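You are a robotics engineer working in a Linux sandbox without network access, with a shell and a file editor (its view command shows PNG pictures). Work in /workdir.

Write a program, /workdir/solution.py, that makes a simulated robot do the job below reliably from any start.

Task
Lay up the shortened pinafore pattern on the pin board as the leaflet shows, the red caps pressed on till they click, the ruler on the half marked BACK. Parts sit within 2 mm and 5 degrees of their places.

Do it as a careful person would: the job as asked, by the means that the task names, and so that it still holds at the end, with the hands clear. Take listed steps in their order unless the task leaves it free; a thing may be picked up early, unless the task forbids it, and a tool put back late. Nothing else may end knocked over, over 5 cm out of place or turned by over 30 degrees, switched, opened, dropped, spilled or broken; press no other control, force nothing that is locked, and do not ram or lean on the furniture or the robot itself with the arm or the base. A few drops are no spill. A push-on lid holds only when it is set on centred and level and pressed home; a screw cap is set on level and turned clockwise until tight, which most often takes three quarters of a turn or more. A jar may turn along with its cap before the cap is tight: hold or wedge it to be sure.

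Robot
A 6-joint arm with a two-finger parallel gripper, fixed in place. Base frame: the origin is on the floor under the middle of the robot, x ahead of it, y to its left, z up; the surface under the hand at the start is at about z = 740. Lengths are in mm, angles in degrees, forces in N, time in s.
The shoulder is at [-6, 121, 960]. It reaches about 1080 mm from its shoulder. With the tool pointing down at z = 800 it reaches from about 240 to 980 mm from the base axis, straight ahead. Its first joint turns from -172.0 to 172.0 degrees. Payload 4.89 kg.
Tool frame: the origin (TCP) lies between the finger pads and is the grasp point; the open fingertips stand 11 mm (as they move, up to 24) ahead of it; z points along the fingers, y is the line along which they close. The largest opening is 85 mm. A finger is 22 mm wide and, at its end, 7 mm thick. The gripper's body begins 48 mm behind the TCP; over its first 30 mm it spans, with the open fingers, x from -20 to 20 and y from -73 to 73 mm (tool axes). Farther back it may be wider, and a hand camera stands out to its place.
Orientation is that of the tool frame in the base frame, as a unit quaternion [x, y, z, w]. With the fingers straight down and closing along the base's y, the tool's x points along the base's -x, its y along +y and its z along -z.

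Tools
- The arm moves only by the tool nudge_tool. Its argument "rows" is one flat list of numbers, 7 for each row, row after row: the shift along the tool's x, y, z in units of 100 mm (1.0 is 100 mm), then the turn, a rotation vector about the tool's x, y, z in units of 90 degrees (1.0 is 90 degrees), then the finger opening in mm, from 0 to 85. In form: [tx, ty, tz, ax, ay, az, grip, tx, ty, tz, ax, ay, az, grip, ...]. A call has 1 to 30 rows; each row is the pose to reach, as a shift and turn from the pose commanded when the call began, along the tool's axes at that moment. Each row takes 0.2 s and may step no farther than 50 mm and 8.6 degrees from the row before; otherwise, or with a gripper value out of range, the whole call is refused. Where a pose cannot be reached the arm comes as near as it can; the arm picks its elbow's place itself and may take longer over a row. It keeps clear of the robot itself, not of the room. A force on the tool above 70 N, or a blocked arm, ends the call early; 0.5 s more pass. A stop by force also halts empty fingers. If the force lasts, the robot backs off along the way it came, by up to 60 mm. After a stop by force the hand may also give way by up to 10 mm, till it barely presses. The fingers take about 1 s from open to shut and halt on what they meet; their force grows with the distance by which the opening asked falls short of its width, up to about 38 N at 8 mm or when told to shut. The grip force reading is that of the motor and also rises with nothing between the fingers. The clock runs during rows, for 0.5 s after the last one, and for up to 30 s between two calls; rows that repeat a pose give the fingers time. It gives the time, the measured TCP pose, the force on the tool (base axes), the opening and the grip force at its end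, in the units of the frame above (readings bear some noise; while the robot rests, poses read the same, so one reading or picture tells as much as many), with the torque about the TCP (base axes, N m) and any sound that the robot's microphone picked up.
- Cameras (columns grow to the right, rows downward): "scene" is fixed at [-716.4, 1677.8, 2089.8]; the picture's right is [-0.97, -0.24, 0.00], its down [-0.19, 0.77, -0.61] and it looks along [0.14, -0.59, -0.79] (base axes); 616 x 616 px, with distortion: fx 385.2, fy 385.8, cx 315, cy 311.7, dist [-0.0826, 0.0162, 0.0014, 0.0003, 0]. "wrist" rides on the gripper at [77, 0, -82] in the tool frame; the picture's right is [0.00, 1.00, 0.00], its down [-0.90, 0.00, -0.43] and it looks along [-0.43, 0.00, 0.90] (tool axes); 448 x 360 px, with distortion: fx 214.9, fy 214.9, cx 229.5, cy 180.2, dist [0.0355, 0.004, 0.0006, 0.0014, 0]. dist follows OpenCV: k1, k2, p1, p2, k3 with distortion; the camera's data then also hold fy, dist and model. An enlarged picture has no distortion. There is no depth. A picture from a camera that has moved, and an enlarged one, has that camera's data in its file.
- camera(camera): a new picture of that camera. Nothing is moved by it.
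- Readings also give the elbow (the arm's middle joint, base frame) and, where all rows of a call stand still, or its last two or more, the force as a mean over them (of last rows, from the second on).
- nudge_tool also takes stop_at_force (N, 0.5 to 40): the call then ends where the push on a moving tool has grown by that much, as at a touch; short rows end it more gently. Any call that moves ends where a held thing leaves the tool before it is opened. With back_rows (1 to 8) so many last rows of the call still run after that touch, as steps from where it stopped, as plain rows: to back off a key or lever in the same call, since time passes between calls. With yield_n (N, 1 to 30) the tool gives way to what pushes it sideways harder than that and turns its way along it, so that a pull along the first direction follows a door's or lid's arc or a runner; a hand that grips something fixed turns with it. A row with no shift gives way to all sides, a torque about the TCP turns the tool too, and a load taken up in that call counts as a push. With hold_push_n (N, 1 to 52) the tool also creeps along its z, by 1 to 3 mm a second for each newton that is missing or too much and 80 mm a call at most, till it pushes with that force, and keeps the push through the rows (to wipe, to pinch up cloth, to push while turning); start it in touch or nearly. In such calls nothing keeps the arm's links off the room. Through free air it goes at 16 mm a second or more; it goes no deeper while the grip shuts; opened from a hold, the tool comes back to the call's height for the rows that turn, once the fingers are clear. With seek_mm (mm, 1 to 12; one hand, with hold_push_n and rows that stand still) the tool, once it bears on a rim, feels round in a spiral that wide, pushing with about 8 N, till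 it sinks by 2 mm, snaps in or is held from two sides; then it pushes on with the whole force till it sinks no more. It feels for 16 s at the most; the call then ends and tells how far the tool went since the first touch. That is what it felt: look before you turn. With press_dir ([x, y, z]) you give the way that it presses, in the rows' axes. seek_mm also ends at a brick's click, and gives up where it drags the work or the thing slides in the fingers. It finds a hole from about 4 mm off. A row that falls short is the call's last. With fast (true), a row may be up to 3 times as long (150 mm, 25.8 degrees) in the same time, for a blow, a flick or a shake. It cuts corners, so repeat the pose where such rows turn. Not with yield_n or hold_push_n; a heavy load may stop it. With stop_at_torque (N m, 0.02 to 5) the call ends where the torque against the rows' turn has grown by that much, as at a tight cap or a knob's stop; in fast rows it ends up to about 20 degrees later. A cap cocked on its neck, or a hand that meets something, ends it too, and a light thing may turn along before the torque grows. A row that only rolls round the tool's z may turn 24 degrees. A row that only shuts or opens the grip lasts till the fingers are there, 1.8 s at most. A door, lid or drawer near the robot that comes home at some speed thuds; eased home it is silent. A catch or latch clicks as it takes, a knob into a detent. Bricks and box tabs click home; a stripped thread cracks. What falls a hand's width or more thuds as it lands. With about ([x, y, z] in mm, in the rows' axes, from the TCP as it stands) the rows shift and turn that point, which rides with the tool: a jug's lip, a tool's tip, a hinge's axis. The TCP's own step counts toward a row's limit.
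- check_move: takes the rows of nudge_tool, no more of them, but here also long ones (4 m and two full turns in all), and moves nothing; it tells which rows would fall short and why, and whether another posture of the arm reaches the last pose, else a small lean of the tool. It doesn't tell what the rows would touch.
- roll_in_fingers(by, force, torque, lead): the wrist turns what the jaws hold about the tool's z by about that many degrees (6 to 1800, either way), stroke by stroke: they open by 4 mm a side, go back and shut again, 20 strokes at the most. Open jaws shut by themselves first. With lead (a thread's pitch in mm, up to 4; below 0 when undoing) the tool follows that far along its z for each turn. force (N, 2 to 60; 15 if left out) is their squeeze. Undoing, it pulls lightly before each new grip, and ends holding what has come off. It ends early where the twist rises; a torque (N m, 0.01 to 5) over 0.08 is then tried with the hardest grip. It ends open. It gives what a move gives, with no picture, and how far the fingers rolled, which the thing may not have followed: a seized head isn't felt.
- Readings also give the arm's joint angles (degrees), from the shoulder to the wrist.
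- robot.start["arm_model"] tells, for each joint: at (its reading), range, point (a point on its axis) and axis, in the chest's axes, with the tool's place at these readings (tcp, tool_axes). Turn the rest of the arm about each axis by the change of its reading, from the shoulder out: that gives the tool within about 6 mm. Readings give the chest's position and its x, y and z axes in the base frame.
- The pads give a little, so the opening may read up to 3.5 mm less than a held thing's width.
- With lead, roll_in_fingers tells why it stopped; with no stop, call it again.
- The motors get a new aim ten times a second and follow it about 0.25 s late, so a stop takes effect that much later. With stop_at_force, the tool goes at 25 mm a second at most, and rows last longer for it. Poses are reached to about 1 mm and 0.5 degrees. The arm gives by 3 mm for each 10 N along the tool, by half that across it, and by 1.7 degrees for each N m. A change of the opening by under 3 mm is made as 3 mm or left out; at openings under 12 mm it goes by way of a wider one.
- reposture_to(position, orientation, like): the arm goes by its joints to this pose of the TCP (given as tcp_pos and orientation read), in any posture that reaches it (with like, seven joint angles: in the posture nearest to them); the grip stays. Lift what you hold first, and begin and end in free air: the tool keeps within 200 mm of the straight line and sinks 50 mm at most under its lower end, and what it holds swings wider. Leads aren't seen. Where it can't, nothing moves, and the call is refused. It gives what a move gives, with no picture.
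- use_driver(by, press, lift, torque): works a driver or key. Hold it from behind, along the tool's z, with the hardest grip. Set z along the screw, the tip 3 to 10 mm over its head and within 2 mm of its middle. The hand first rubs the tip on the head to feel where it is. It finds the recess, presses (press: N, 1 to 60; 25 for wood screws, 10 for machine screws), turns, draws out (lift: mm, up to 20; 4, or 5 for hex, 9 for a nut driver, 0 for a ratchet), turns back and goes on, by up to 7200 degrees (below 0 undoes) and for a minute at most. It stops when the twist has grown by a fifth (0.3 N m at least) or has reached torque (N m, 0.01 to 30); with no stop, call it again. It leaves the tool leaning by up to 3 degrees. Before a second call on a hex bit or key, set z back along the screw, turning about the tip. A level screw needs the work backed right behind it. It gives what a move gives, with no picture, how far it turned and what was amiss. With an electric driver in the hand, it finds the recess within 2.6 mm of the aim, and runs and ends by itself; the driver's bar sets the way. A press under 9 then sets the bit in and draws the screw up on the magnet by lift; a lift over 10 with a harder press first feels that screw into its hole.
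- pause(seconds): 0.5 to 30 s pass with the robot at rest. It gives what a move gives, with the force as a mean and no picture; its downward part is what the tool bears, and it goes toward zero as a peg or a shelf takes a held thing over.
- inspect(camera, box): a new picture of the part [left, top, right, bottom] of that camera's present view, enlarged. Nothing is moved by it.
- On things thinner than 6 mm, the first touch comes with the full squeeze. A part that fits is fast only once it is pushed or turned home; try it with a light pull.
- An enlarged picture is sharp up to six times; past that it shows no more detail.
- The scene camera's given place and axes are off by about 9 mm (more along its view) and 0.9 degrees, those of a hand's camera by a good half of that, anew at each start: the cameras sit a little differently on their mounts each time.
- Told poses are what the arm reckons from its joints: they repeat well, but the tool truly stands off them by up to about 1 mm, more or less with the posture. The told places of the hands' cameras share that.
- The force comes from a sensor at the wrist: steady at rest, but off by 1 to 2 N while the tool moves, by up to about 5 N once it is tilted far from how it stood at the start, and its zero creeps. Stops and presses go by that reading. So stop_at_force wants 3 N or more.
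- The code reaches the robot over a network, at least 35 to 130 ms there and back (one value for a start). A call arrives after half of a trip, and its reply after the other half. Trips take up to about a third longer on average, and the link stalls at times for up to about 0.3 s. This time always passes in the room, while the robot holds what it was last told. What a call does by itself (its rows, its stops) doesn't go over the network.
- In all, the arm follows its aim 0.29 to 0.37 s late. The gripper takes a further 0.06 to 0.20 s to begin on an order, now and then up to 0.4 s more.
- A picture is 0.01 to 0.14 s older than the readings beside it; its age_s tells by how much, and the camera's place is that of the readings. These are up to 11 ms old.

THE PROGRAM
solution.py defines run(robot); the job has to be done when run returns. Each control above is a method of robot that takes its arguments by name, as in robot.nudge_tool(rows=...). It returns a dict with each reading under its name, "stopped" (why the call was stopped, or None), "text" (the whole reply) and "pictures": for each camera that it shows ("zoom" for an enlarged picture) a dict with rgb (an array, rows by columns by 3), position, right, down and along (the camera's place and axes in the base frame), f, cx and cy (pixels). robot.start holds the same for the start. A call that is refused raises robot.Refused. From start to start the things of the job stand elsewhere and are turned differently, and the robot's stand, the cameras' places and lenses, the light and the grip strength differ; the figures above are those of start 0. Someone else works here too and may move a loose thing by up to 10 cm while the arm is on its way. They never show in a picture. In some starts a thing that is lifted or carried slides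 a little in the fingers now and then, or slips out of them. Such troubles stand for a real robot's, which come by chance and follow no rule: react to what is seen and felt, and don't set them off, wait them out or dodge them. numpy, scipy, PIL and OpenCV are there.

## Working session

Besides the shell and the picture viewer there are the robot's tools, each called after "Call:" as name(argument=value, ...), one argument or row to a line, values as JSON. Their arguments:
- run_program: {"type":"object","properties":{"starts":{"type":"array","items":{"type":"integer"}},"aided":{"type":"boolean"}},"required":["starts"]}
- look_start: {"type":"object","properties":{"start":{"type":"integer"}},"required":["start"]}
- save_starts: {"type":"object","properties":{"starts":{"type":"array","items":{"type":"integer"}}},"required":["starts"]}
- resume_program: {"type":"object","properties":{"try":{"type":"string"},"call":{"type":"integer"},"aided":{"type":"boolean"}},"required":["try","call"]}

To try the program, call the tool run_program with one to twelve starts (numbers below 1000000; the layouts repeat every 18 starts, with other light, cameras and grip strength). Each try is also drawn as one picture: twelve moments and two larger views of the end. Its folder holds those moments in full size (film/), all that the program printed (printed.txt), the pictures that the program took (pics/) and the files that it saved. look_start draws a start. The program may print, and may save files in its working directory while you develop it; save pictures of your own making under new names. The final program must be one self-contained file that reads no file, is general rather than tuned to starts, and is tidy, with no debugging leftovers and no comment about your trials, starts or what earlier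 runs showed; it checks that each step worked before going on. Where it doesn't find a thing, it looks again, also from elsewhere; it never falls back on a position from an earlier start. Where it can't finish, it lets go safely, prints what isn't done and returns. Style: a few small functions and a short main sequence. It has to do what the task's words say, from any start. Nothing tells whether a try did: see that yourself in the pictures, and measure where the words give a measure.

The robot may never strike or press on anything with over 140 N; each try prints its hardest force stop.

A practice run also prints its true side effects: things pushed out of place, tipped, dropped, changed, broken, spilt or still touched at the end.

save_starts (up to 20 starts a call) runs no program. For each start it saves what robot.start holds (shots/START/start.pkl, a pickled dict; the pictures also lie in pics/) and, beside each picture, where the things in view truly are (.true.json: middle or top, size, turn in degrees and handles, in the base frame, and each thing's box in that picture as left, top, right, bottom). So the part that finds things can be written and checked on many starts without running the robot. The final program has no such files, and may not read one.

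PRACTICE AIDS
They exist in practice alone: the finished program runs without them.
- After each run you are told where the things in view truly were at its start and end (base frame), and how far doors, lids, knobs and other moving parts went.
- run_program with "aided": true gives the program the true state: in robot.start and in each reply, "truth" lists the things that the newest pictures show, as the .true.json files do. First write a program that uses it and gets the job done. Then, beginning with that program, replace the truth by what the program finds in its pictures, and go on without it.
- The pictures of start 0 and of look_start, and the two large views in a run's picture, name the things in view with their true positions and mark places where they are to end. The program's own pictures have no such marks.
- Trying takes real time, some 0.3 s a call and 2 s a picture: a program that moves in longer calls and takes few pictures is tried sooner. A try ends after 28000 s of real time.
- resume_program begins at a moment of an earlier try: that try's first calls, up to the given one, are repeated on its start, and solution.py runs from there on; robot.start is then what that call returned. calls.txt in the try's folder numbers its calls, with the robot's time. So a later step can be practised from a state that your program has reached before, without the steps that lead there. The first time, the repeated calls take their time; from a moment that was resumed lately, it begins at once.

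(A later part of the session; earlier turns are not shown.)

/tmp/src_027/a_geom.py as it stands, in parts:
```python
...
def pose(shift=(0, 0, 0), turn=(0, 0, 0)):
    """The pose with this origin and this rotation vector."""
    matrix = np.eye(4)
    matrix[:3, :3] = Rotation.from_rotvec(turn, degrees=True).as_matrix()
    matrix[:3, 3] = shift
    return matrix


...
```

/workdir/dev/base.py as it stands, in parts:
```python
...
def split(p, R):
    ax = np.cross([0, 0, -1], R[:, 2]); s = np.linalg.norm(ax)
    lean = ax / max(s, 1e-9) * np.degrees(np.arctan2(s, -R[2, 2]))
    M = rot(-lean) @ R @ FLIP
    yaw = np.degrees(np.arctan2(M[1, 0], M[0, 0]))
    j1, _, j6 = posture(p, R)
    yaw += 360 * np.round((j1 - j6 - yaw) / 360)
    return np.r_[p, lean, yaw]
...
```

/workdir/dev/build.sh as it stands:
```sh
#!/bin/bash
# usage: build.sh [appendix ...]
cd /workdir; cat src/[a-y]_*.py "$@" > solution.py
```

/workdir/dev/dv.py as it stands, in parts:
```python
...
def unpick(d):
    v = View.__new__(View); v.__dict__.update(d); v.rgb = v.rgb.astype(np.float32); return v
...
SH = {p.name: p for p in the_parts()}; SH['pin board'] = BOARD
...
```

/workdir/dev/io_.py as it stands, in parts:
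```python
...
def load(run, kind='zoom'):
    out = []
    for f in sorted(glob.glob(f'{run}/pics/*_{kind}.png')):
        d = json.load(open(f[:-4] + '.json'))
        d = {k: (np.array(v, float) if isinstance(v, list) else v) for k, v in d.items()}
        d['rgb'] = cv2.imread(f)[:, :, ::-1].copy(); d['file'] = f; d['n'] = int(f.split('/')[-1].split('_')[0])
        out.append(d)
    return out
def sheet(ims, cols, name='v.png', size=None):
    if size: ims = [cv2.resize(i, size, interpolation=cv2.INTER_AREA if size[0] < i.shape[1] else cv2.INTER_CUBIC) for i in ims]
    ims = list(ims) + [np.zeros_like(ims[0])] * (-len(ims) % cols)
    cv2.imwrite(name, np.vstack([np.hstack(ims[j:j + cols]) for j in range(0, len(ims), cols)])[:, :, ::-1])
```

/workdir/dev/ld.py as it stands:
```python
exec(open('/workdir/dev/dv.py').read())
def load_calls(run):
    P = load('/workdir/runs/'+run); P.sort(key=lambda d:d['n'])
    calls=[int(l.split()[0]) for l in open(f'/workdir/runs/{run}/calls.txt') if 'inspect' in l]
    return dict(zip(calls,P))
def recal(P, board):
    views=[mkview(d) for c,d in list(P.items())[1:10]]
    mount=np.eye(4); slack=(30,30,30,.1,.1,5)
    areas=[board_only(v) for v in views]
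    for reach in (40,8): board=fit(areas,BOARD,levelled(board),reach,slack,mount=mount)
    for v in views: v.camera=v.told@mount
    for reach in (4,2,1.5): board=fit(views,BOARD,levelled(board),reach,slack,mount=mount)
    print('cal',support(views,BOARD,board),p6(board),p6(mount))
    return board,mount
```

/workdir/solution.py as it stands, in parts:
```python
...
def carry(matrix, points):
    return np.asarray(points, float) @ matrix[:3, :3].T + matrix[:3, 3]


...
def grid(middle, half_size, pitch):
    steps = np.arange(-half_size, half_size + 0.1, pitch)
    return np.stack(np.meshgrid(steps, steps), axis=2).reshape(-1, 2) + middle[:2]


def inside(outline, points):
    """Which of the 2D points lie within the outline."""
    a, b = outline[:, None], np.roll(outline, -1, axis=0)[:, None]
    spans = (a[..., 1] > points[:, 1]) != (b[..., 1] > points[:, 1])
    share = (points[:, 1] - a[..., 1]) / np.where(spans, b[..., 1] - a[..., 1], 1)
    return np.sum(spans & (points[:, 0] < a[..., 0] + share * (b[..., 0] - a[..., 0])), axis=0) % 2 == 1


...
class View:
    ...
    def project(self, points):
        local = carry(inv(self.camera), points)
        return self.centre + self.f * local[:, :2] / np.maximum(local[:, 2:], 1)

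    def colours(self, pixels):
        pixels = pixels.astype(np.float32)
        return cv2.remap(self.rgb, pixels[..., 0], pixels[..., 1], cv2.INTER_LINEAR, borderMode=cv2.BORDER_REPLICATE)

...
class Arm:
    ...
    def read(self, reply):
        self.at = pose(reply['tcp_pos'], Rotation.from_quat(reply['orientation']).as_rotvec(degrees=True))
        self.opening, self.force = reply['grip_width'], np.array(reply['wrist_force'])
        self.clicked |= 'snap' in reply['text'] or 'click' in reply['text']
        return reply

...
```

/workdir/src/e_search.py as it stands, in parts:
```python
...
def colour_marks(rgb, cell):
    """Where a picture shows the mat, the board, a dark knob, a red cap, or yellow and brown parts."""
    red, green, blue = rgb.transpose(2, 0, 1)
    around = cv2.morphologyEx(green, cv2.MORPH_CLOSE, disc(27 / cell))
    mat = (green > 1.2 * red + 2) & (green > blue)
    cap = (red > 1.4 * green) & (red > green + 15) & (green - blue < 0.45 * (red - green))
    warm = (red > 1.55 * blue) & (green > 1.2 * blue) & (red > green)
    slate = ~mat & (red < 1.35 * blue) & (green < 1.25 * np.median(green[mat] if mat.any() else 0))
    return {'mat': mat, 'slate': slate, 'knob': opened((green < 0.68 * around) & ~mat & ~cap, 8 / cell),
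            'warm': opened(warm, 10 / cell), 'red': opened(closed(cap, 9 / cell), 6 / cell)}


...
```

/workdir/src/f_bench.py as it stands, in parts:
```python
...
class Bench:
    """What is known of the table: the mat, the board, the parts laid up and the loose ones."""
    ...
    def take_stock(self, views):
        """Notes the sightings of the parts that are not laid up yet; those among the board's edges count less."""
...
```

```bash
cd /workdir && cp sol_031.py solution.py; cat > dev/warm.py <<'E'
exec(open('/workdir/dev/ld.py').read())
import re,collections
for f in sorted(glob.glob(f'/workdir/runs/{sys.argv[1]}_*/trace.txt')):
    L=open(f).read().splitlines(); d=pickle.load(open(f[:-3]+'pkl','rb'))
    R=collections.defaultdict(list)
    for i,l in enumerate(L):
        m=re.search(r'fit#(\d+) (.*) views \[(\d+), (\d+)\] share ([\d.]+)',l)
        if m and 'pin board' not in l and ' pick ' in L[i+1]:
            name,vs,at,_=d['fits'][int(m[1])]; sh=SH[name]
            if sh.kind=='cap': continue
            pts=grid((0,0),sh.radius,3); pts=pts[inside(sh.outline*0.7,pts)]; pts=carry(at,np.c_[pts,np.full(len(pts),sh.thick)])
            for k in vs:
                v=unpick(d['views'][k]); c=v.colours(v.project(pts)[None])[0]
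                R[sh.kind].append((np.median(c[:,0]/np.maximum(c[:,2],1)),np.median(c[:,1]/np.maximum(c[:,2],1))))
    T=[]
    for k in (11,16,17,22):
        r=d['views'][k]['rgb'].reshape(-1,3).astype(float); w=r[r[:,2]>130]
        if len(w)>20000: T.append(np.percentile(w[:,0]/w[:,2],70))
    print(f[18:26],'bar min',np.min(R['bar'],0),'strip min',np.min(R['strip'],0),'ruler max',np.max(R['ruler'],0),'tmpl max',np.max(R['template'],0),'table',np.round(max(T or [0]),2))
E
(python3 dev/warm.py 025 > /tmp/r1.txt 2>&1 & python3 dev/warm.py 026 > /tmp/r2.txt 2>&1; wait); cat /tmp/r1.txt /tmp/r2.txt
```

```text
start127 bar min [2.08 1.76] strip min [2.   1.53] ruler max [1.09 1.07] tmpl max [1.07 1.04] table 1.09
start130 bar min [2.14 1.85] strip min [2.07 1.55] ruler max [1.15 1.09] tmpl max [1.12 1.07] table 1.14
start131 bar min [2.03 1.8 ] strip min [2.05 1.55] ruler max [1.12 1.07] tmpl max [1.09 1.05] table 1.13
start132 bar min [2.32 1.98] strip min [1.91 1.52] ruler max [1.05 1.06] tmpl max [1.03 1.03] table 1.05
start134 bar min [1.71 1.55] strip min [1.93 1.55] ruler max [1.05 1.08] tmpl max [1.01 1.04] table 1.04
start135 bar min [1.93 1.65] strip min [2.07 1.58] ruler max [1.13 1.09] tmpl max [1.09 1.05] table 1.12
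start136 bar min [2.72 2.18] strip min [2.08 1.55] ruler max [1.16 1.08] tmpl max [1.13 1.06] table 1.16
start137 bar min [1.66 1.49] strip min [2.08 1.58] ruler max [1.14 1.1 ] tmpl max [1.11 1.08] table 1.14
start138 bar min [2.31 1.95] strip min [2.   1.55] ruler max [1.11 1.09] tmpl max [1.09 1.06] table 1.11
start140 bar min [1.85 1.69] strip min [1.98 1.53] ruler max [1.13 1.09] tmpl max [1.1  1.06] table 1.12
start142 bar min [2.22 1.92] strip min [1.77 1.41] ruler max [0.99 1.  ] tmpl max [0.98 0.99] table 0.99
start143 bar min [2.01 1.73] strip min [1.92 1.52] ruler max [1.07 1.06] tmpl max [1.05 1.04] table 1.07
start144 bar min [1.79 1.54] strip min [1.92 1.5 ] ruler max [1.07 1.05] tmpl max [1.03 1.02] table 1.06
start145 bar min [2.02 1.75] strip min [2.06 1.55] ruler max [1.14 1.08] tmpl max [1.11 1.05] table 1.14
start146 bar min [2.56 2.16] strip min [2.01 1.57] ruler max [1.1  1.08] tmpl max [1.07 1.05] table 1.09
start147 bar min [2.27 1.85] strip min [2.15 1.6 ] ruler max [1.18 1.1 ] tmpl max [1.13 1.07] table 1.18
start149 bar min [2.24 1.87] strip min [2.05 1.57] ruler max [1.13 1.09] tmpl max [1.11 1.07] table 1.13
start151 bar min [2.17 1.8 ] strip min [2.12 1.59] ruler max [1.17 1.1 ] tmpl max [1.18 1.09] table 1.27
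start153 bar min [1.98 1.68] strip min [2.19 1.59] ruler max [1.21 1.11] tmpl max [1.15 1.06] table 1.2
start156 bar min [2.66 2.22] strip min [2.09 1.61] ruler max [1.15 1.12] tmpl max [1.13 1.09] table 1.23
start157 bar min [2.58 2.16] strip min [2.32 1.68] ruler max [1.28 1.16] tmpl max [1.22 1.12] table 1.26
start158 bar min [2.27 1.95] strip min [2.12 1.59] ruler max [1.18 1.1 ] tmpl max [1.14 1.08] table 1.17
start159 bar min [2.3  1.95] strip min [1.95 1.54] ruler max [1.09 1.08] tmpl max [1.06 1.05] table 1.08
start160 bar min [2.23 1.94] strip min [1.89 1.53] ruler max [1.05 1.06] tmpl max [1.02 1.04] table 1.04
```

```bash
cd /workdir && sed -i 's/warm = (red > 1.55 \* blue)/warm = (red > 1.4 * blue)/' src/e_search.py && grep -n "warm = " src/e_search.py && python3 /tmp/b.py | head -4; cat > dev/resurvey.py <<'E'
exec(open('/workdir/dev/ld.py').read())
import re,time,ast
for f in sorted(glob.glob(f'/workdir/runs/{sys.argv[1]}_*/trace.txt')):
    L=open(f).read().splitlines(); d=pickle.load(open(f[:-3]+'pkl','rb'))
    nb=int(re.match(r'\[(\d+)\]',L[0])[1]); i=[k for k,l in enumerate(L) if ' survey ' in l][0]
    old=ast.literal_eval(L[i].split('survey ')[1]); last=d['fits'][0][1][0]
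    ns=int(re.match(r'\[(\d+)\]',L[i])[1])
    calls=[int(l.split()[0]) for l in open(f[:-9]+'calls.txt') if 'inspect' in l]
    V=[unpick(d['views'][k]) for k,c in enumerate(calls[:last]) if nb<c<=ns]
    x=[float(v) for v in re.findall(r'-?[\d.]+',L[0].split('board')[1].split('mount')[0])]
    b=Bench(None); b.board=pose(x[:3],x[3:6]); b.table=x[2]-9
    t=time.process_time(); b.take_stock(V); t=time.process_time()-t
    new=[(p.model,at[:2,3]) for p,at in b.loose]
    miss=[o for o in old if not any(o[0]==m and np.hypot(*(p-o[1]))<5 for m,p in new)]
    print(f[18:26],len(V),len(old),len(new),'differs',miss,f'{t:.0f}s',flush=True)
E
(OMP_NUM_THREADS=1 python3 dev/resurvey.py 025 > /tmp/r1.txt 2>&1 & OMP_NUM_THREADS=1 python3 dev/resurvey.py 026 > /tmp/r2.txt 2>&1; wait); cat /tmp/r1.txt /tmp/r2.txt
```

```text
21:    warm = (red > 1.4 * blue) & (green > 1.2 * blue) & (red > green)
[(0.69, [315.0, 20.0, 88.0]), (0.45, [671.0, 222.0, -68.0]), (0.43, [589.0, 190.0, 110.0]), (0.43, [671.0, 398.0, -112.0]), (0.42, [599.0, 426.0, 68.0]), (0.41, [617.0, 200.0, 108.0])]
warm near bar 1050 [(0.69, [315.0, 20.0, 88.0])]
[(0.76, [315.0, 20.0, 88.0]), (0.45, [599.0, 426.0, 70.0]), (0.42, [671.0, 398.0, 70.0]), (0.42, [599.0, 194.0, 112.0]), (0.38, [619.0, 418.0, -112.0]), (0.37, [677.0, 224.0, 110.0])]
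warm near bar 1125 [(0.76, [315.0, 20.0, 88.0])]
start127 15 13 13 differs [] 11s
start130 15 13 13 differs [] 12s
start131 15 13 13 differs [] 10s
start132 15 13 13 differs [] 10s
start134 15 13 13 differs [] 11s
start135 15 13 13 differs [] 10s
start136 15 13 13 differs [] 11s
start137 15 13 13 differs [] 10s
start138 15 13 13 differs [] 11s
start140 15 13 13 differs [] 14s
start142 15 13 13 differs [] 12s
start143 15 13 13 differs [] 11s
start144 15 13 13 differs [] 11s
start145 15 13 13 differs [] 11s
start146 15 13 13 differs [] 10s
start147 15 13 13 differs [] 10s
start149 15 13 13 differs [] 11s
start151 15 13 13 differs [] 10s
start153 15 13 13 differs [] 11s
start156 15 13 13 differs [] 9s
start157 15 13 13 differs [] 10s
start158 15 13 13 differs [] 12s
start159 15 13 13 differs [] 11s
start160 15 13 13 differs [] 12s
```

```bash
cd /workdir && dev/build.sh && cp solution.py sol_033.py && md5sum solution.py && diff sol_031.py solution.py
```

```text
34493833d1548292b10ab5792577d8b0  solution.py
528c528
<     warm = (red > 1.55 * blue) & (green > 1.2 * blue) & (red > green)
---
>     warm = (red > 1.4 * blue) & (green > 1.2 * blue) & (red > green)
```

Call:
run_program(
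  starts=[400,402,403,404,405,407,409,411,412,413,415,419],
)

```text
start 400: the program ran to its end; ended at 1048 s after 696 calls; force stops 0; side effects: none; picture: runs/033_start400/film.png
truly, at the start (base frame, mm): pin board middle [645.0, 410.0, 767.0], turned -90.0 degrees; back bodice template middle [711.0, 178.0, 760.0], turned -94.0 degrees; back skirt template middle [568.0, -83.0, 751.0], turned 18.0 degrees; back side strip middle [703.0, 104.0, 760.0], turned -112.0 degrees; joining bar middle [534.0, 50.0, 753.0], turned 31.0 degrees; front bodice template middle [711.0, 642.0, 760.0], turned -86.0 degrees; front skirt template middle [553.0, 657.0, 760.0], turned -93.0 degrees; front side strip middle [723.0, 804.0, 760.0], turned -108.0 degrees; joining bar middle [368.0, 664.0, 744.0], turned -17.0 degrees; seam ruler middle [705.0, 42.0, 760.0], turned -90.0 degrees; press cap middle [455.0, 135.0, 748.0], turned -85.0 degrees; pattern work board middle [635.0, 410.0, 744.0], turned -90.0 degrees
truly, at the end (base frame, mm): pin board middle [645.0, 410.0, 767.0], turned -90.0 degrees; back bodice template middle [694.0, 370.0, 774.0], turned -90.0 degrees; back skirt template middle [584.0, 349.0, 774.0], turned -90.0 degrees; back side strip middle [632.0, 308.0, 774.0], turned -90.0 degrees; joining bar middle [627.0, 430.0, 770.0], turned 90.0 degrees; front bodice template middle [694.0, 452.0, 774.0], turned -90.0 degrees; front skirt template middle [584.0, 472.0, 774.0], turned -90.0 degrees; front side strip middle [633.0, 512.0, 774.0], turned -90.0 degrees; joining bar middle [627.0, 390.0, 770.0], turned -90.0 degrees; seam ruler middle [626.0, 331.0, 777.0], turned -68.0 degrees; press cap middle [609.0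, 430.0, 783.0], turned -111.0 degrees; press cap middle [645.0, 390.0, 783.0], turned 6.0 degrees; press cap middle [645.0, 430.0, 784.0], turned -175.0 degrees; press cap middle [609.0, 390.0, 784.0], turned -109.0 degrees; pattern work board middle [635.0, 410.0, 744.0], turned -90.0 degrees; pattern leaflet middle [915.0, 410.0, 873.0], turned -90.0 degrees
truly, parts that move: brown carton left bottom flap turns from 90 (shut) to 0 (open) degrees: 0 at the start, 0 to 0 on the way, 0 at the end; brown carton front bottom flap turns from 90 (shut) to 0 (open) degrees: 0 at the start, 0 to 0 on the way, 0 at the end; brown carton back bottom flap turns from 90 (shut) to 0 (open) degrees: 0 at the start, 0 to 0 on the way, 0 at the end
Trying again: the front joining bar is no longer where it was.
The pattern is laid up.

start 402: the program ran to its end; ended at 841 s after 573 calls; force stops 0; side effects: none; picture: runs/033_start402/film.png
truly, at the start (base frame, mm): pin board middle [645.0, 260.0, 767.0], turned -90.0 degrees; back bodice template middle [711.0, 28.0, 760.0], turned -94.0 degrees; back skirt template middle [434.0, -69.0, 756.0], turned 103.0 degrees; back side strip middle [703.0, -46.0, 760.0], turned -112.0 degrees; joining bar middle [434.0, -212.0, 744.0], turned 27.0 degrees; front bodice template middle [711.0, 492.0, 760.0], turned -86.0 degrees; front skirt template middle [553.0, 507.0, 760.0], turned -93.0 degrees; front side strip middle [752.0, 629.0, 760.0], turned 143.0 degrees; joining bar middle [397.0, 565.0, 744.0], turned 169.0 degrees; seam ruler middle [705.0, -108.0, 760.0], turned -90.0 degrees; press cap middle [578.0, -219.0, 749.0], turned -37.0 degrees; press cap middle [556.0, 33.0, 758.0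], turned 156.0 degrees; press cap middle [578.0, 674.0, 749.0], turned 138.0 degrees; pattern work board middle [635.0, 260.0, 744.0], turned -90.0 degrees
truly, at the end (base frame, mm): pin board middle [645.0, 260.0, 767.0], turned -90.0 degrees; back bodice template middle [694.0, 219.0, 774.0], turned -90.0 degrees; back skirt template middle [584.0, 200.0, 774.0], turned -90.0 degrees; back side strip middle [633.0, 158.0, 774.0], turned -90.0 degrees; joining bar middle [627.0, 279.0, 770.0], turned 90.0 degrees; front bodice template middle [693.0, 301.0, 774.0], turned -90.0 degrees; front skirt template middle [584.0, 321.0, 774.0], turned -90.0 degrees; front side strip middle [633.0, 362.0, 774.0], turned -90.0 degrees; joining bar middle [627.0, 240.0, 770.0], turned -90.0 degrees; seam ruler middle [626.0, 181.0, 777.0], turned -68.0 degrees; press cap middle [609.0, 240.0, 784.0], turned 16.0 degrees; press cap middle [609.0, 280.0, 783.0], turned -170.0 degrees; press cap middle [645.0, 280.0, 783.0], turned -91.0 degrees; press cap middle [645.0, 240.0, 784.0], turned 57.0 degrees; pattern work board middle [635.0, 260.0, 744.0], turned -90.0 degrees; pattern leaflet middle [915.0, 260.0, 873.0], turned -90.0 degrees
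The pattern is laid up.

start 403: the program ran to its end; ended at 922 s after 621 calls; force stops 0; side effects: none; picture: runs/033_start403/film.png
truly, at the start (base frame, mm): pin board middle [695.0, 310.0, 767.0], turned -90.0 degrees; back bodice template middle [761.0, 78.0, 760.0], turned -94.0 degrees; back skirt template middle [582.0, -184.0, 751.0], turned 171.0 degrees; back side strip middle [753.0, 5.0, 760.0], turned -112.0 degrees; front bodice template middle [761.0, 543.0, 760.0], turned -86.0 degrees; front skirt template middle [504.0, 695.0, 757.0], turned -64.0 degrees; front side strip middle [753.0, 616.0, 760.0], turned -68.0 degrees; joining bar middle [451.0, 535.0, 744.0], turned 21.0 degrees; seam ruler middle [755.0, -58.0, 760.0], turned -90.0 degrees; press cap middle [594.0, -23.0, 758.0], turned 100.0 degrees; press cap middle [570.0, 96.0, 758.0], turned 127.0 degrees; press cap middle [514.0, 599.0, 749.0], turned -104.0 degrees
truly, at the end (base frame, mm): pin board middle [695.0, 310.0, 767.0], turned -90.0 degrees; back bodice template middle [744.0, 269.0, 774.0], turned -90.0 degrees; back skirt template middle [634.0, 249.0, 774.0], turned -90.0 degrees; back side strip middle [682.0, 208.0, 774.0], turned -90.0 degrees; joining bar middle [678.0, 330.0, 770.0], turned 90.0 degrees; front bodice template middle [744.0, 351.0, 774.0], turned -90.0 degrees; front skirt template middle [635.0, 371.0, 774.0], turned -90.0 degrees; front side strip middle [683.0, 412.0, 774.0], turned -90.0 degrees; joining bar middle [677.0, 290.0, 770.0], turned 90.0 degrees; seam ruler middle [676.0, 231.0, 777.0], turned -68.0 degrees; press cap middle [695.0, 290.0, 783.0], turned 139.0 degrees; press cap middle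 [659.0, 330.0, 783.0], turned 150.0 degrees; press cap middle [695.0, 330.0, 784.0], turned -125.0 degrees; press cap middle [659.0, 290.0, 784.0], turned -41.0 degrees; pattern work board middle [685.0, 310.0, 744.0], turned -90.0 degrees; pattern leaflet middle [965.0, 310.0, 873.0], turned -90.0 degrees
The pattern is laid up.

start 404: the program ran to its end; ended at 916 s after 628 calls; force stops 0; side effects: none; picture: runs/033_start404/film.png
truly, at the start (base frame, mm): pin board middle [645.0, 310.0, 767.0], turned -90.0 degrees; back bodice template middle [711.0, 78.0, 760.0], turned -94.0 degrees; back skirt template middle [429.0, 68.0, 756.0], turned -43.0 degrees; back side strip middle [703.0, 4.0, 760.0], turned -112.0 degrees; joining bar middle [381.0, -41.0, 744.0], turned -91.0 degrees; front bodice template middle [711.0, 542.0, 760.0], turned -86.0 degrees; front skirt template middle [553.0, 557.0, 760.0], turned -93.0 degrees; front side strip middle [696.0, 694.0, 760.0], turned -26.0 degrees; joining bar middle [405.0, 698.0, 744.0], turned -170.0 degrees; seam ruler middle [740.0, -105.0, 755.0], turned -87.0 degrees; press cap middle [464.0, -47.0, 748.0], turned -87.0 degrees; press cap middle [383.0, -108.0, 749.0], turned 4.0 degrees; press cap middle [573.0, 656.0, 758.0], turned 56.0 degrees; pattern work board middle [635.0, 310.0, 744.0], turned -90.0 degrees
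truly, at the end (base frame, mm): pin board middle [645.0, 310.0, 767.0], turned -90.0 degrees; back bodice template middle [694.0, 268.0, 774.0], turned -90.0 degrees; back skirt template middle [584.0, 249.0, 774.0], turned -90.0 degrees; back side strip middle [633.0, 208.0, 774.0], turned -90.0 degrees; joining bar middle [627.0, 330.0, 770.0], turned 90.0 degrees; front bodice template middle [694.0, 351.0, 774.0], turned -90.0 degrees; front skirt template middle [585.0, 371.0, 774.0], turned -90.0 degrees; front side strip middle [633.0, 411.0, 774.0], turned -90.0 degrees; joining bar middle [627.0, 290.0, 770.0], turned 90.0 degrees; seam ruler middle [625.0, 231.0, 777.0], turned -68.0 degrees; press cap middle [609.0, 330.0, 783.0], turned -97.0 degrees; press cap middle [645.0, 330.0, 784.0], turned 64.0 degrees; press cap middle [645.0, 290.0, 784.0], turned 54.0 degrees; press cap middle [609.0, 290.0, 783.0], turned 26.0 degrees; pattern work board middle [635.0, 310.0, 744.0], turned -90.0 degrees; pattern leaflet middle [915.0, 310.0, 873.0], turned -90.0 degrees
The pattern is laid up.

start 405: the program ran to its end; ended at 1235 s after 821 calls; force stops 0; side effects: none; picture: runs/033_start405/film.png
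truly, at the start (base frame, mm): pin board middle [695.0, 260.0, 767.0], turned -90.0 degrees; back bodice template middle [761.0, 28.0, 760.0], turned -94.0 degrees; back skirt template middle [569.0, -5.0, 760.0], turned -80.0 degrees; back side strip middle [753.0, -46.0, 760.0], turned -112.0 degrees; front bodice template middle [761.0, 492.0, 760.0], turned -86.0 degrees; front skirt template middle [603.0, 507.0, 760.0], turned -93.0 degrees; front side strip middle [753.0, 565.0, 760.0], turned -68.0 degrees; joining bar middle [506.0, 516.0, 749.0], turned 96.0 degrees; seam ruler middle [756.0, -148.0, 758.0], turned 83.0 degrees; press cap middle [461.0, 54.0, 749.0], turned 128.0 degrees; press cap middle [580.0, -136.0, 758.0], turned -162.0 degrees; pattern work board middle [685.0, 260.0, 744.0], turned -90.0 degrees
truly, at the end (base frame, mm): pin board middle [695.0, 260.0, 767.0], turned -90.0 degrees; back bodice template middle [744.0, 219.0, 774.0], turned -90.0 degrees; back skirt template middle [634.0, 199.0, 774.0], turned -91.0 degrees; back side strip middle [683.0, 158.0, 774.0], turned -90.0 degrees; joining bar middle [677.0, 280.0, 770.0], turned 90.0 degrees; front bodice template middle [744.0, 300.0, 774.0], turned -90.0 degrees; front skirt template middle [634.0, 320.0, 774.0], turned -90.0 degrees; front side strip middle [683.0, 362.0, 774.0], turned -90.0 degrees; joining bar middle [676.0, 239.0, 770.0], turned 90.0 degrees; seam ruler middle [676.0, 181.0, 777.0], turned 112.0 degrees; press cap middle [659.0, 280.0, 783.0], turned 155.0 degrees; press cap middle [659.0, 240.0, 783.0], turned 146.0 degrees; press cap middle [695.0, 280.0, 783.0], turned 14.0 degrees; press cap middle [695.0, 240.0, 784.0], turned -177.0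 degrees; pattern work board middle [685.0, 260.0, 744.0], turned -90.0 degrees; pattern leaflet middle [960.0, 245.0, 873.0], turned -90.0 degrees
Trying again: the front side strip slipped out of the fingers.
Trying again: the back bodice cap slipped out of the fingers.
Trying again: the back skirt cap is no longer where it was.
The pattern is laid up.

start 407: the program ran to its end; ended at 1039 s after 732 calls; force stops 0; side effects: none; picture: runs/033_start407/film.png
truly, at the start (base frame, mm): pin board middle [645.0, 410.0, 767.0], turned -90.0 degrees; back bodice template middle [711.0, 178.0, 760.0], turned -94.0 degrees; back skirt template middle [553.0, 163.0, 760.0], turned -87.0 degrees; back side strip middle [703.0, 104.0, 760.0], turned -112.0 degrees; joining bar middle [420.0, 158.0, 744.0], turned 102.0 degrees; front bodice template middle [711.0, 642.0, 760.0], turned -86.0 degrees; front skirt template middle [520.0, 680.0, 760.0], turned -93.0 degrees; front side strip middle [781.0, 781.0, 760.0], turned -149.0 degrees; joining bar middle [406.0, 839.0, 744.0], turned 37.0 degrees; seam ruler middle [705.0, 42.0, 760.0], turned -90.0 degrees; press cap middle [558.0, -84.0, 749.0], turned -147.0 degrees
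truly, at the end (base frame, mm): pin board middle [645.0, 410.0, 767.0], turned -90.0 degrees; back bodice template middle [694.0, 369.0, 774.0], turned -90.0 degrees; back skirt template middle [584.0, 349.0, 774.0], turned -90.0 degrees; back side strip middle [633.0, 308.0, 774.0], turned -90.0 degrees; joining bar middle [627.0, 390.0, 770.0], turned -90.0 degrees; front bodice template middle [694.0, 451.0, 774.0], turned -90.0 degrees; front skirt template middle [584.0, 470.0, 774.0], turned -90.0 degrees; front side strip middle [633.0, 512.0, 774.0], turned -90.0 degrees; joining bar middle [627.0, 429.0, 770.0], turned 90.0 degrees; seam ruler middle [625.0, 331.0, 777.0], turned -68.0 degrees; press cap middle [645.0, 390.0, 784.0], turned -96.0 degrees; press cap middle [645.0, 430.0, 783.0], turned 104.0 degrees; press cap middle [609.0, 430.0, 783.0], turned -119.0 degrees; press cap middle [609.0, 390.0, 784.0], turned 58.0 degrees; pattern work board middle [635.0, 410.0, 744.0], turned -90.0 degrees; pattern leaflet middle [909.0, 416.0, 873.0], turned -90.0 degrees
Trying again: the back joining bar slipped out of the fingers.
Trying again: the back skirt cap slipped out of the fingers.
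The pattern is laid up.

start 409: the program ran to its end; ended at 868 s after 595 calls; force stops 0; side effects: none; picture: runs/033_start409/film.png
truly, at the start (base frame, mm): pin board middle [645.0, 260.0, 767.0], turned -90.0 degrees; back bodice template middle [711.0, 28.0, 760.0], turned -94.0 degrees; back skirt template middle [439.0, 42.0, 756.0], turned 90.0 degrees; back side strip middle [703.0, -45.0, 760.0], turned -112.0 degrees; joining bar middle [477.0, -120.0, 753.0], turned -112.0 degrees; front bodice template middle [711.0, 493.0, 760.0], turned -86.0 degrees; front skirt template middle [552.0, 507.0, 760.0], turned -93.0 degrees; front side strip middle [725.0, 623.0, 760.0], turned 63.0 degrees; joining bar middle [469.0, 631.0, 751.0], turned 32.0 degrees; seam ruler middle [617.0, -154.0, 751.0], turned 89.0 degrees; press cap middle [546.0, 19.0, 758.0], turned 82.0 degrees; pattern work board middle [635.0, 260.0, 744.0], turned -90.0 degrees
truly, at the end (base frame, mm): pin board middle [645.0, 260.0, 767.0], turned -90.0 degrees; back bodice template middle [694.0, 219.0, 774.0], turned -91.0 degrees; back skirt template middle [585.0, 200.0, 774.0], turned -90.0 degrees; back side strip middle [633.0, 158.0, 774.0], turned -90.0 degrees; joining bar middle [627.0, 240.0, 770.0], turned 90.0 degrees; front bodice template middle [693.0, 301.0, 774.0], turned -90.0 degrees; front skirt template middle [584.0, 321.0, 774.0], turned -90.0 degrees; front side strip middle [632.0, 362.0, 774.0], turned -89.0 degrees; joining bar middle [627.0, 280.0, 770.0], turned -90.0 degrees; seam ruler middle [625.0, 181.0, 777.0], turned 112.0 degrees; press cap middle [645.0, 280.0, 783.0], turned 42.0 degrees; press cap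 middle [645.0, 240.0, 783.0], turned 117.0 degrees; press cap middle [609.0, 280.0, 784.0], turned 38.0 degrees; press cap middle [609.0, 240.0, 783.0], turned -144.0 degrees; pattern work board middle [635.0, 260.0, 744.0], turned -90.0 degrees; pattern leaflet middle [910.0, 240.0, 873.0], turned -90.0 degrees
The pattern is laid up.

start 411: the program ran to its end; ended at 817 s after 589 calls; force stops 0; side effects: none; picture: runs/033_start411/film.png
truly, at the start (base frame, mm): pin board middle [645.0, 310.0, 767.0], turned -90.0 degrees; back bodice template middle [711.0, 78.0, 760.0], turned -94.0 degrees; back skirt template middle [469.0, 78.0, 760.0], turned -161.0 degrees; back side strip middle [703.0, 4.0, 760.0], turned -112.0 degrees; joining bar middle [560.0, -148.0, 744.0], turned 14.0 degrees; front bodice template middle [711.0, 542.0, 760.0], turned -86.0 degrees; front skirt template middle [553.0, 557.0, 760.0], turned -93.0 degrees; front side strip middle [745.0, 680.0, 760.0], turned -136.0 degrees; joining bar middle [415.0, 521.0, 744.0], turned 92.0 degrees; seam ruler middle [705.0, -58.0, 760.0], turned -90.0 degrees; press cap middle [378.0, 64.0, 749.0], turned 95.0 degrees; pattern work board middle [635.0, 310.0, 744.0], turned -90.0 degrees
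truly, at the end (base frame, mm): pin board middle [645.0, 310.0, 767.0], turned -90.0 degrees; back bodice template middle [694.0, 269.0, 774.0], turned -90.0 degrees; back skirt template middle [584.0, 249.0, 774.0], turned -90.0 degrees; back side strip middle [633.0, 208.0, 774.0], turned -90.0 degrees; joining bar middle [627.0, 329.0, 770.0], turned 90.0 degrees; front bodice template middle [694.0, 351.0, 774.0], turned -90.0 degrees; front skirt template middle [585.0, 371.0, 774.0], turned -90.0 degrees; front side strip middle [633.0, 412.0, 774.0], turned -90.0 degrees; joining bar middle [627.0, 290.0, 770.0], turned 89.0 degrees; seam ruler middle [626.0, 231.0, 777.0], turned -68.0 degrees; press cap middle [645.0, 330.0, 783.0], turned -125.0 degrees; press cap middle [609.0, 330.0, 783.0], turned 127.0 degrees; press cap middle [645.0, 290.0, 783.0], turned -33.0 degrees; press cap middle [609.0, 290.0, 784.0], turned 31.0 degrees; pattern work board middle [635.0, 310.0, 744.0], turned -90.0 degrees; pattern leaflet middle [914.0, 309.0, 873.0], turned -90.0 degrees
truly, parts that move: brown carton left bottom flap turns from 90 (shut) to 0 (open) degrees: 0 at the start, 0 to 0 on the way, 0 at the end; brown carton front bottom flap turns from 90 (shut) to 0 (open) degrees: 0 at the start, 0 to 0 on the way, 0 at the end; brown carton back bottom flap turns from 90 (shut) to 0 (open) degrees: 0 at the start, 0 to 0 on the way, 0 at the end
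The pattern is laid up.

start 412: the program ran to its end; ended at 1005 s after 697 calls; force stops 0; side effects: none; picture: runs/033_start412/film.png
truly, at the start (base frame, mm): pin board middle [645.0, 410.0, 767.0], turned -90.0 degrees; back bodice template middle [711.0, 178.0, 760.0], turned -94.0 degrees; back skirt template middle [553.0, 163.0, 760.0], turned -87.0 degrees; back side strip middle [703.0, 105.0, 760.0], turned -112.0 degrees; joining bar middle [525.0, -76.0, 744.0], turned -75.0 degrees; front bodice template middle [710.0, 643.0, 760.0], turned -86.0 degrees; front skirt template middle [552.0, 657.0, 760.0], turned -93.0 degrees; front side strip middle [703.0, 716.0, 760.0], turned -68.0 degrees; joining bar middle [325.0, 698.0, 744.0], turned -172.0 degrees; seam ruler middle [705.0, 42.0, 760.0], turned -90.0 degrees; press cap middle [448.0, 45.0, 749.0], turned -17.0 degrees
truly, at the end (base frame, mm): pin board middle [645.0, 410.0, 767.0], turned -90.0 degrees; back bodice template middle [693.0, 370.0, 774.0], turned -90.0 degrees; back skirt template middle [584.0, 349.0, 774.0], turned -90.0 degrees; back side strip middle [633.0, 308.0, 774.0], turned -90.0 degrees; joining bar middle [627.0, 430.0, 770.0], turned 90.0 degrees; front bodice template middle [693.0, 451.0, 774.0], turned -90.0 degrees; front skirt template middle [584.0, 471.0, 774.0], turned -90.0 degrees; front side strip middle [633.0, 512.0, 774.0], turned -90.0 degrees; joining bar middle [627.0, 390.0, 770.0], turned 90.0 degrees; seam ruler middle [625.0, 331.0, 777.0], turned -68.0 degrees; press cap middle [645.0, 430.0, 784.0], turned -1.0 degrees; press cap middle [609.0, 430.0, 784.0], turned -28.0 degrees; press cap middle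 [645.0, 390.0, 783.0], turned -165.0 degrees; press cap middle [609.0, 390.0, 783.0], turned -150.0 degrees; pattern work board middle [635.0, 410.0, 744.0], turned -90.0 degrees; pattern leaflet middle [915.0, 410.0, 873.0], turned -90.0 degrees
Trying again: the front bodice is no longer where it was.
Trying again: the back joining bar slipped out of the fingers.
The pattern is laid up.

start 413: the program ran to its end; ended at 810 s after 590 calls; force stops 0; side effects: none; picture: runs/033_start413/film.png
truly, at the start (base frame, mm): pin board middle [645.0, 360.0, 767.0], turned -90.0 degrees; back bodice template middle [711.0, 128.0, 760.0], turned -94.0 degrees; back skirt template middle [393.0, 104.0, 751.0], turned 178.0 degrees; back side strip middle [703.0, 55.0, 760.0], turned -112.0 degrees; joining bar middle [429.0, -42.0, 744.0], turned 11.0 degrees; front bodice template middle [711.0, 593.0, 760.0], turned -86.0 degrees; front skirt template middle [424.0, 577.0, 755.0], turned 70.0 degrees; front side strip middle [735.0, 702.0, 760.0], turned -91.0 degrees; joining bar middle [529.0, 639.0, 753.0], turned 160.0 degrees; seam ruler middle [705.0, -8.0, 760.0], turned -90.0 degrees; press cap middle [512.0, -82.0, 749.0], turned -133.0 degrees; press cap middle [573.0, 149.0, 758.0], turned -131.0 degrees; pattern work board middle [635.0, 360.0, 744.0], turned -90.0 degrees
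truly, at the end (base frame, mm): pin board middle [645.0, 360.0, 767.0], turned -90.0 degrees; back bodice template middle [693.0, 320.0, 774.0], turned -90.0 degrees; back skirt template middle [584.0, 300.0, 774.0], turned -90.0 degrees; back side strip middle [632.0, 258.0, 774.0], turned -90.0 degrees; joining bar middle [627.0, 381.0, 770.0], turned 90.0 degrees; front bodice template middle [693.0, 401.0, 774.0], turned -90.0 degrees; front skirt template middle [584.0, 421.0, 774.0], turned -90.0 degrees; front side strip middle [633.0, 461.0, 774.0], turned -90.0 degrees; joining bar middle [627.0, 340.0, 770.0], turned -89.0 degrees; seam ruler middle [625.0, 281.0, 777.0], turned -68.0 degrees; press cap middle [609.0, 380.0, 783.0], turned -80.0 degrees; press cap middle [645.0, 340.0, 784.0], turned -114.0 degrees; press cap middle [645.0, 380.0, 783.0], turned 82.0 degrees; press cap middle [609.0, 340.0, 783.0], turned -39.0 degrees; pattern work board middle [635.0, 360.0, 744.0], turned -90.0 degrees; pattern leaflet middle [914.0, 287.0, 873.0], turned -90.0 degrees
truly, parts that move: brown carton left bottom flap turns from 90 (shut) to 0 (open) degrees: 0 at the start, 0 to 0 on the way, 0 at the end; brown carton front bottom flap turns from 90 (shut) to 0 (open) degrees: 0 at the start, 0 to 0 on the way, 0 at the end; brown carton back bottom flap turns from 90 (shut) to 0 (open) degrees: 0 at the start, 0 to 0 on the way, 0 at the end
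The pattern is laid up.

start 415: the program ran to its end; ended at 1035 s after 710 calls; force stops 0; side effects: none; picture: runs/033_start415/film.png
truly, at the start (base frame, mm): pin board middle [695.0, 310.0, 767.0], turned -90.0 degrees; back bodice template middle [761.0, 78.0, 760.0], turned -94.0 degrees; back skirt template middle [462.0, -124.0, 751.0], turned 135.0 degrees; back side strip middle [753.0, 5.0, 760.0], turned -112.0 degrees; joining bar middle [527.0, 70.0, 753.0], turned 160.0 degrees; front bodice template middle [761.0, 543.0, 760.0], turned -86.0 degrees; front skirt template middle [541.0, 552.0, 760.0], turned -2.0 degrees; front side strip middle [764.0, 687.0, 760.0], turned 22.0 degrees; joining bar middle [610.0, 722.0, 750.0], turned -134.0 degrees; seam ruler middle [755.0, -58.0, 760.0], turned -90.0 degrees; press cap middle [620.0, -99.0, 748.0], turned -173.0 degrees; press cap middle [512.0, 11.0, 749.0], turned 113.0 degrees
truly, at the end (base frame, mm): pin board middle [695.0, 310.0, 767.0], turned -90.0 degrees; back bodice template middle [744.0, 269.0, 774.0], turned -90.0 degrees; back skirt template middle [634.0, 250.0, 774.0], turned -90.0 degrees; back side strip middle [683.0, 208.0, 774.0], turned -90.0 degrees; joining bar middle [677.0, 330.0, 770.0], turned -90.0 degrees; front bodice template middle [743.0, 351.0, 774.0], turned -90.0 degrees; front skirt template middle [634.0, 371.0, 774.0], turned -90.0 degrees; front side strip middle [683.0, 411.0, 774.0], turned -90.0 degrees; joining bar middle [678.0, 290.0, 770.0], turned -90.0 degrees; seam ruler middle [675.0, 231.0, 777.0], turned -68.0 degrees; press cap middle [659.0, 330.0, 783.0], turned 93.0 degrees; press cap middle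 [695.0, 330.0, 783.0], turned 132.0 degrees; press cap middle [659.0, 290.0, 783.0], turned 2.0 degrees; press cap middle [695.0, 290.0, 784.0], turned -78.0 degrees; pattern work board middle [685.0, 310.0, 744.0], turned -90.0 degrees; pattern leaflet middle [965.0, 310.0, 873.0], turned -90.0 degrees
Trying again: the front skirt cap is no longer where it was.
The pattern is laid up.

start 419: the program ran to its end; ended at 1012 s after 655 calls; force stops 0; side effects: none; picture: runs/033_start419/film.png
truly, at the start (base frame, mm): pin board middle [745.0, 310.0, 767.0], turned -90.0 degrees; back bodice template middle [811.0, 78.0, 760.0], turned -94.0 degrees; back skirt template middle [481.0, 85.0, 751.0], turned -87.0 degrees; back side strip middle [803.0, 4.0, 760.0], turned -112.0 degrees; joining bar middle [660.0, 48.0, 753.0], turned -172.0 degrees; front bodice template middle [811.0, 542.0, 760.0], turned -86.0 degrees; front skirt template middle [653.0, 557.0, 760.0], turned -93.0 degrees; front side strip middle [851.0, 690.0, 760.0], turned 127.0 degrees; joining bar middle [570.0, 721.0, 749.0], turned -97.0 degrees; seam ruler middle [805.0, -58.0, 760.0], turned -90.0 degrees; press cap middle [674.0, -108.0, 748.0], turned -14.0 degrees; press cap middle [628.0, -104.0, 748.0], turned 179.0 degrees; press cap middle [594.0, 653.0, 758.0], turned 19.0 degrees; pattern work board middle [735.0, 310.0, 744.0], turned -90.0 degrees
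truly, at the end (base frame, mm): pin board middle [745.0, 310.0, 767.0], turned -90.0 degrees; back bodice template middle [794.0, 269.0, 774.0], turned -90.0 degrees; back skirt template middle [684.0, 249.0, 774.0], turned -90.0 degrees; back side strip middle [733.0, 208.0, 774.0], turned -90.0 degrees; joining bar middle [727.0, 330.0, 770.0], turned -90.0 degrees; front bodice template middle [794.0, 351.0, 774.0], turned -90.0 degrees; front skirt template middle [684.0, 370.0, 774.0], turned -90.0 degrees; front side strip middle [733.0, 412.0, 774.0], turned -90.0 degrees; joining bar middle [727.0, 290.0, 770.0], turned -90.0 degrees; seam ruler middle [726.0, 231.0, 777.0], turned -68.0 degrees; press cap middle [745.0, 290.0, 783.0], turned -25.0 degrees; press cap middle [709.0, 330.0, 784.0], turned -143.0 degrees; press cap middle [745.0, 330.0, 784.0], turned -6.0 degrees; press cap middle [709.0, 290.0, 784.0], turned -136.0 degrees; pattern work board middle [735.0, 310.0, 744.0], turned -90.0 degrees; pattern leaflet middle [1008.0, 316.0, 873.0], turned -90.0 degrees
The pattern is laid up.
```

```bash
cd /workdir && md5sum solution.py runs/033_start419/solution.py && grep -c "open(\|pickle\|truth" solution.py; python3 - <<'E'
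exec(open('/workdir/dev/ld.py').read())
ims=[]
for r in sorted(glob.glob('/workdir/runs/033_*')):
    f=sorted(glob.glob(r+'/pics/*_zoom.png'),key=lambda f:int(f.split('/')[-1].split('_')[0]))[-1]
    im=cv2.resize(cv2.imread(f)[:,:,::-1],(320,256),interpolation=cv2.INTER_AREA); cv2.putText(im,r[-3:],(4,18),0,0.7,(255,255,0),2); ims.append(im)
sheet(ims,4)
E
```

```text
34493833d1548292b10ab5792577d8b0  solution.py
34493833d1548292b10ab5792577d8b0  runs/033_start419/solution.py
0
```

View /workdir/v.png

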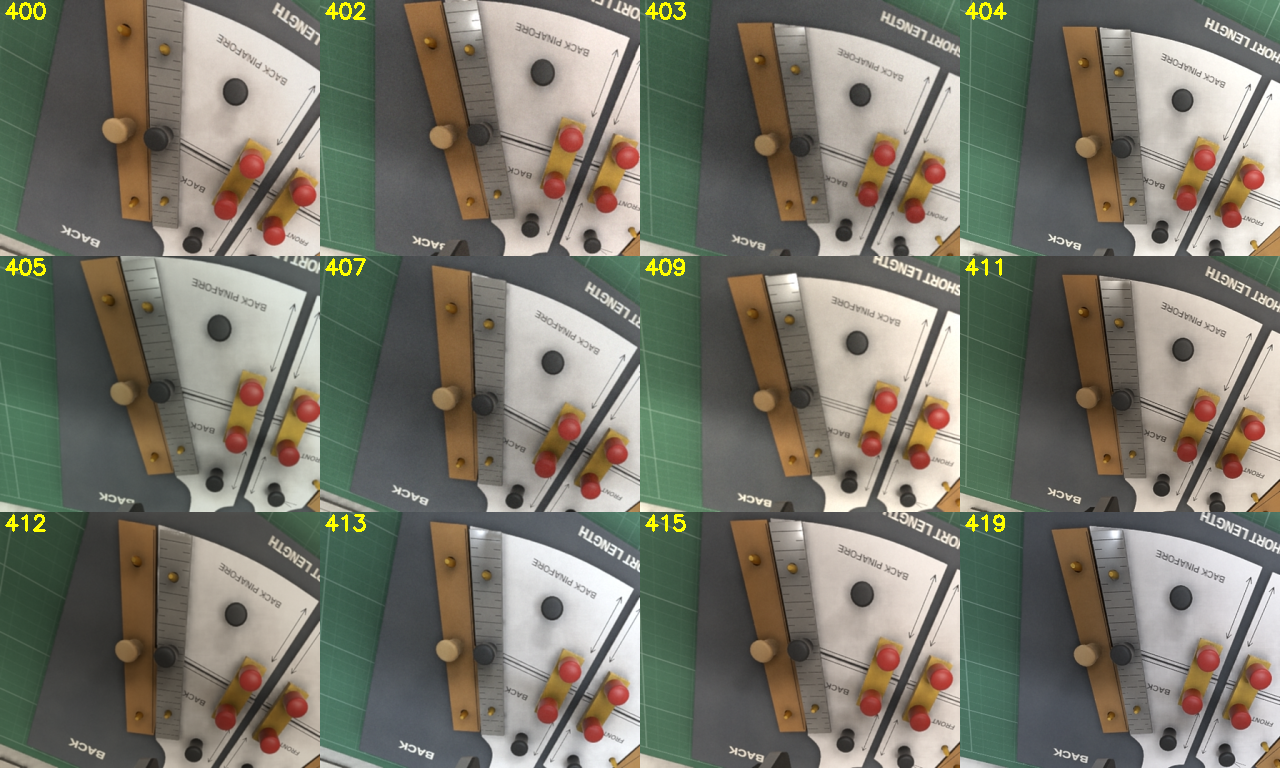

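```bash
cd /workdir && md5sum solution.py sol_033.py && find runs/033 -name 'solution.py' -exec md5sum {} + | head -3; python3 -m py_compile solution.py && echo compiled; wc -l solution.py; grep -nE "open\(|imwrite|imread|pickle|truth|np\.save|np\.load" solution.py; ls runs | tail -3; ls runs/033
```

```text
34493833d1548292b10ab5792577d8b0  solution.py
34493833d1548292b10ab5792577d8b0  sol_033.py
compiled
1241 solution.py
033_start413
033_start415
033_start419find: ‘runs/033’: No such file or directory
ls: cannot access 'runs/033': No such file or directory
```

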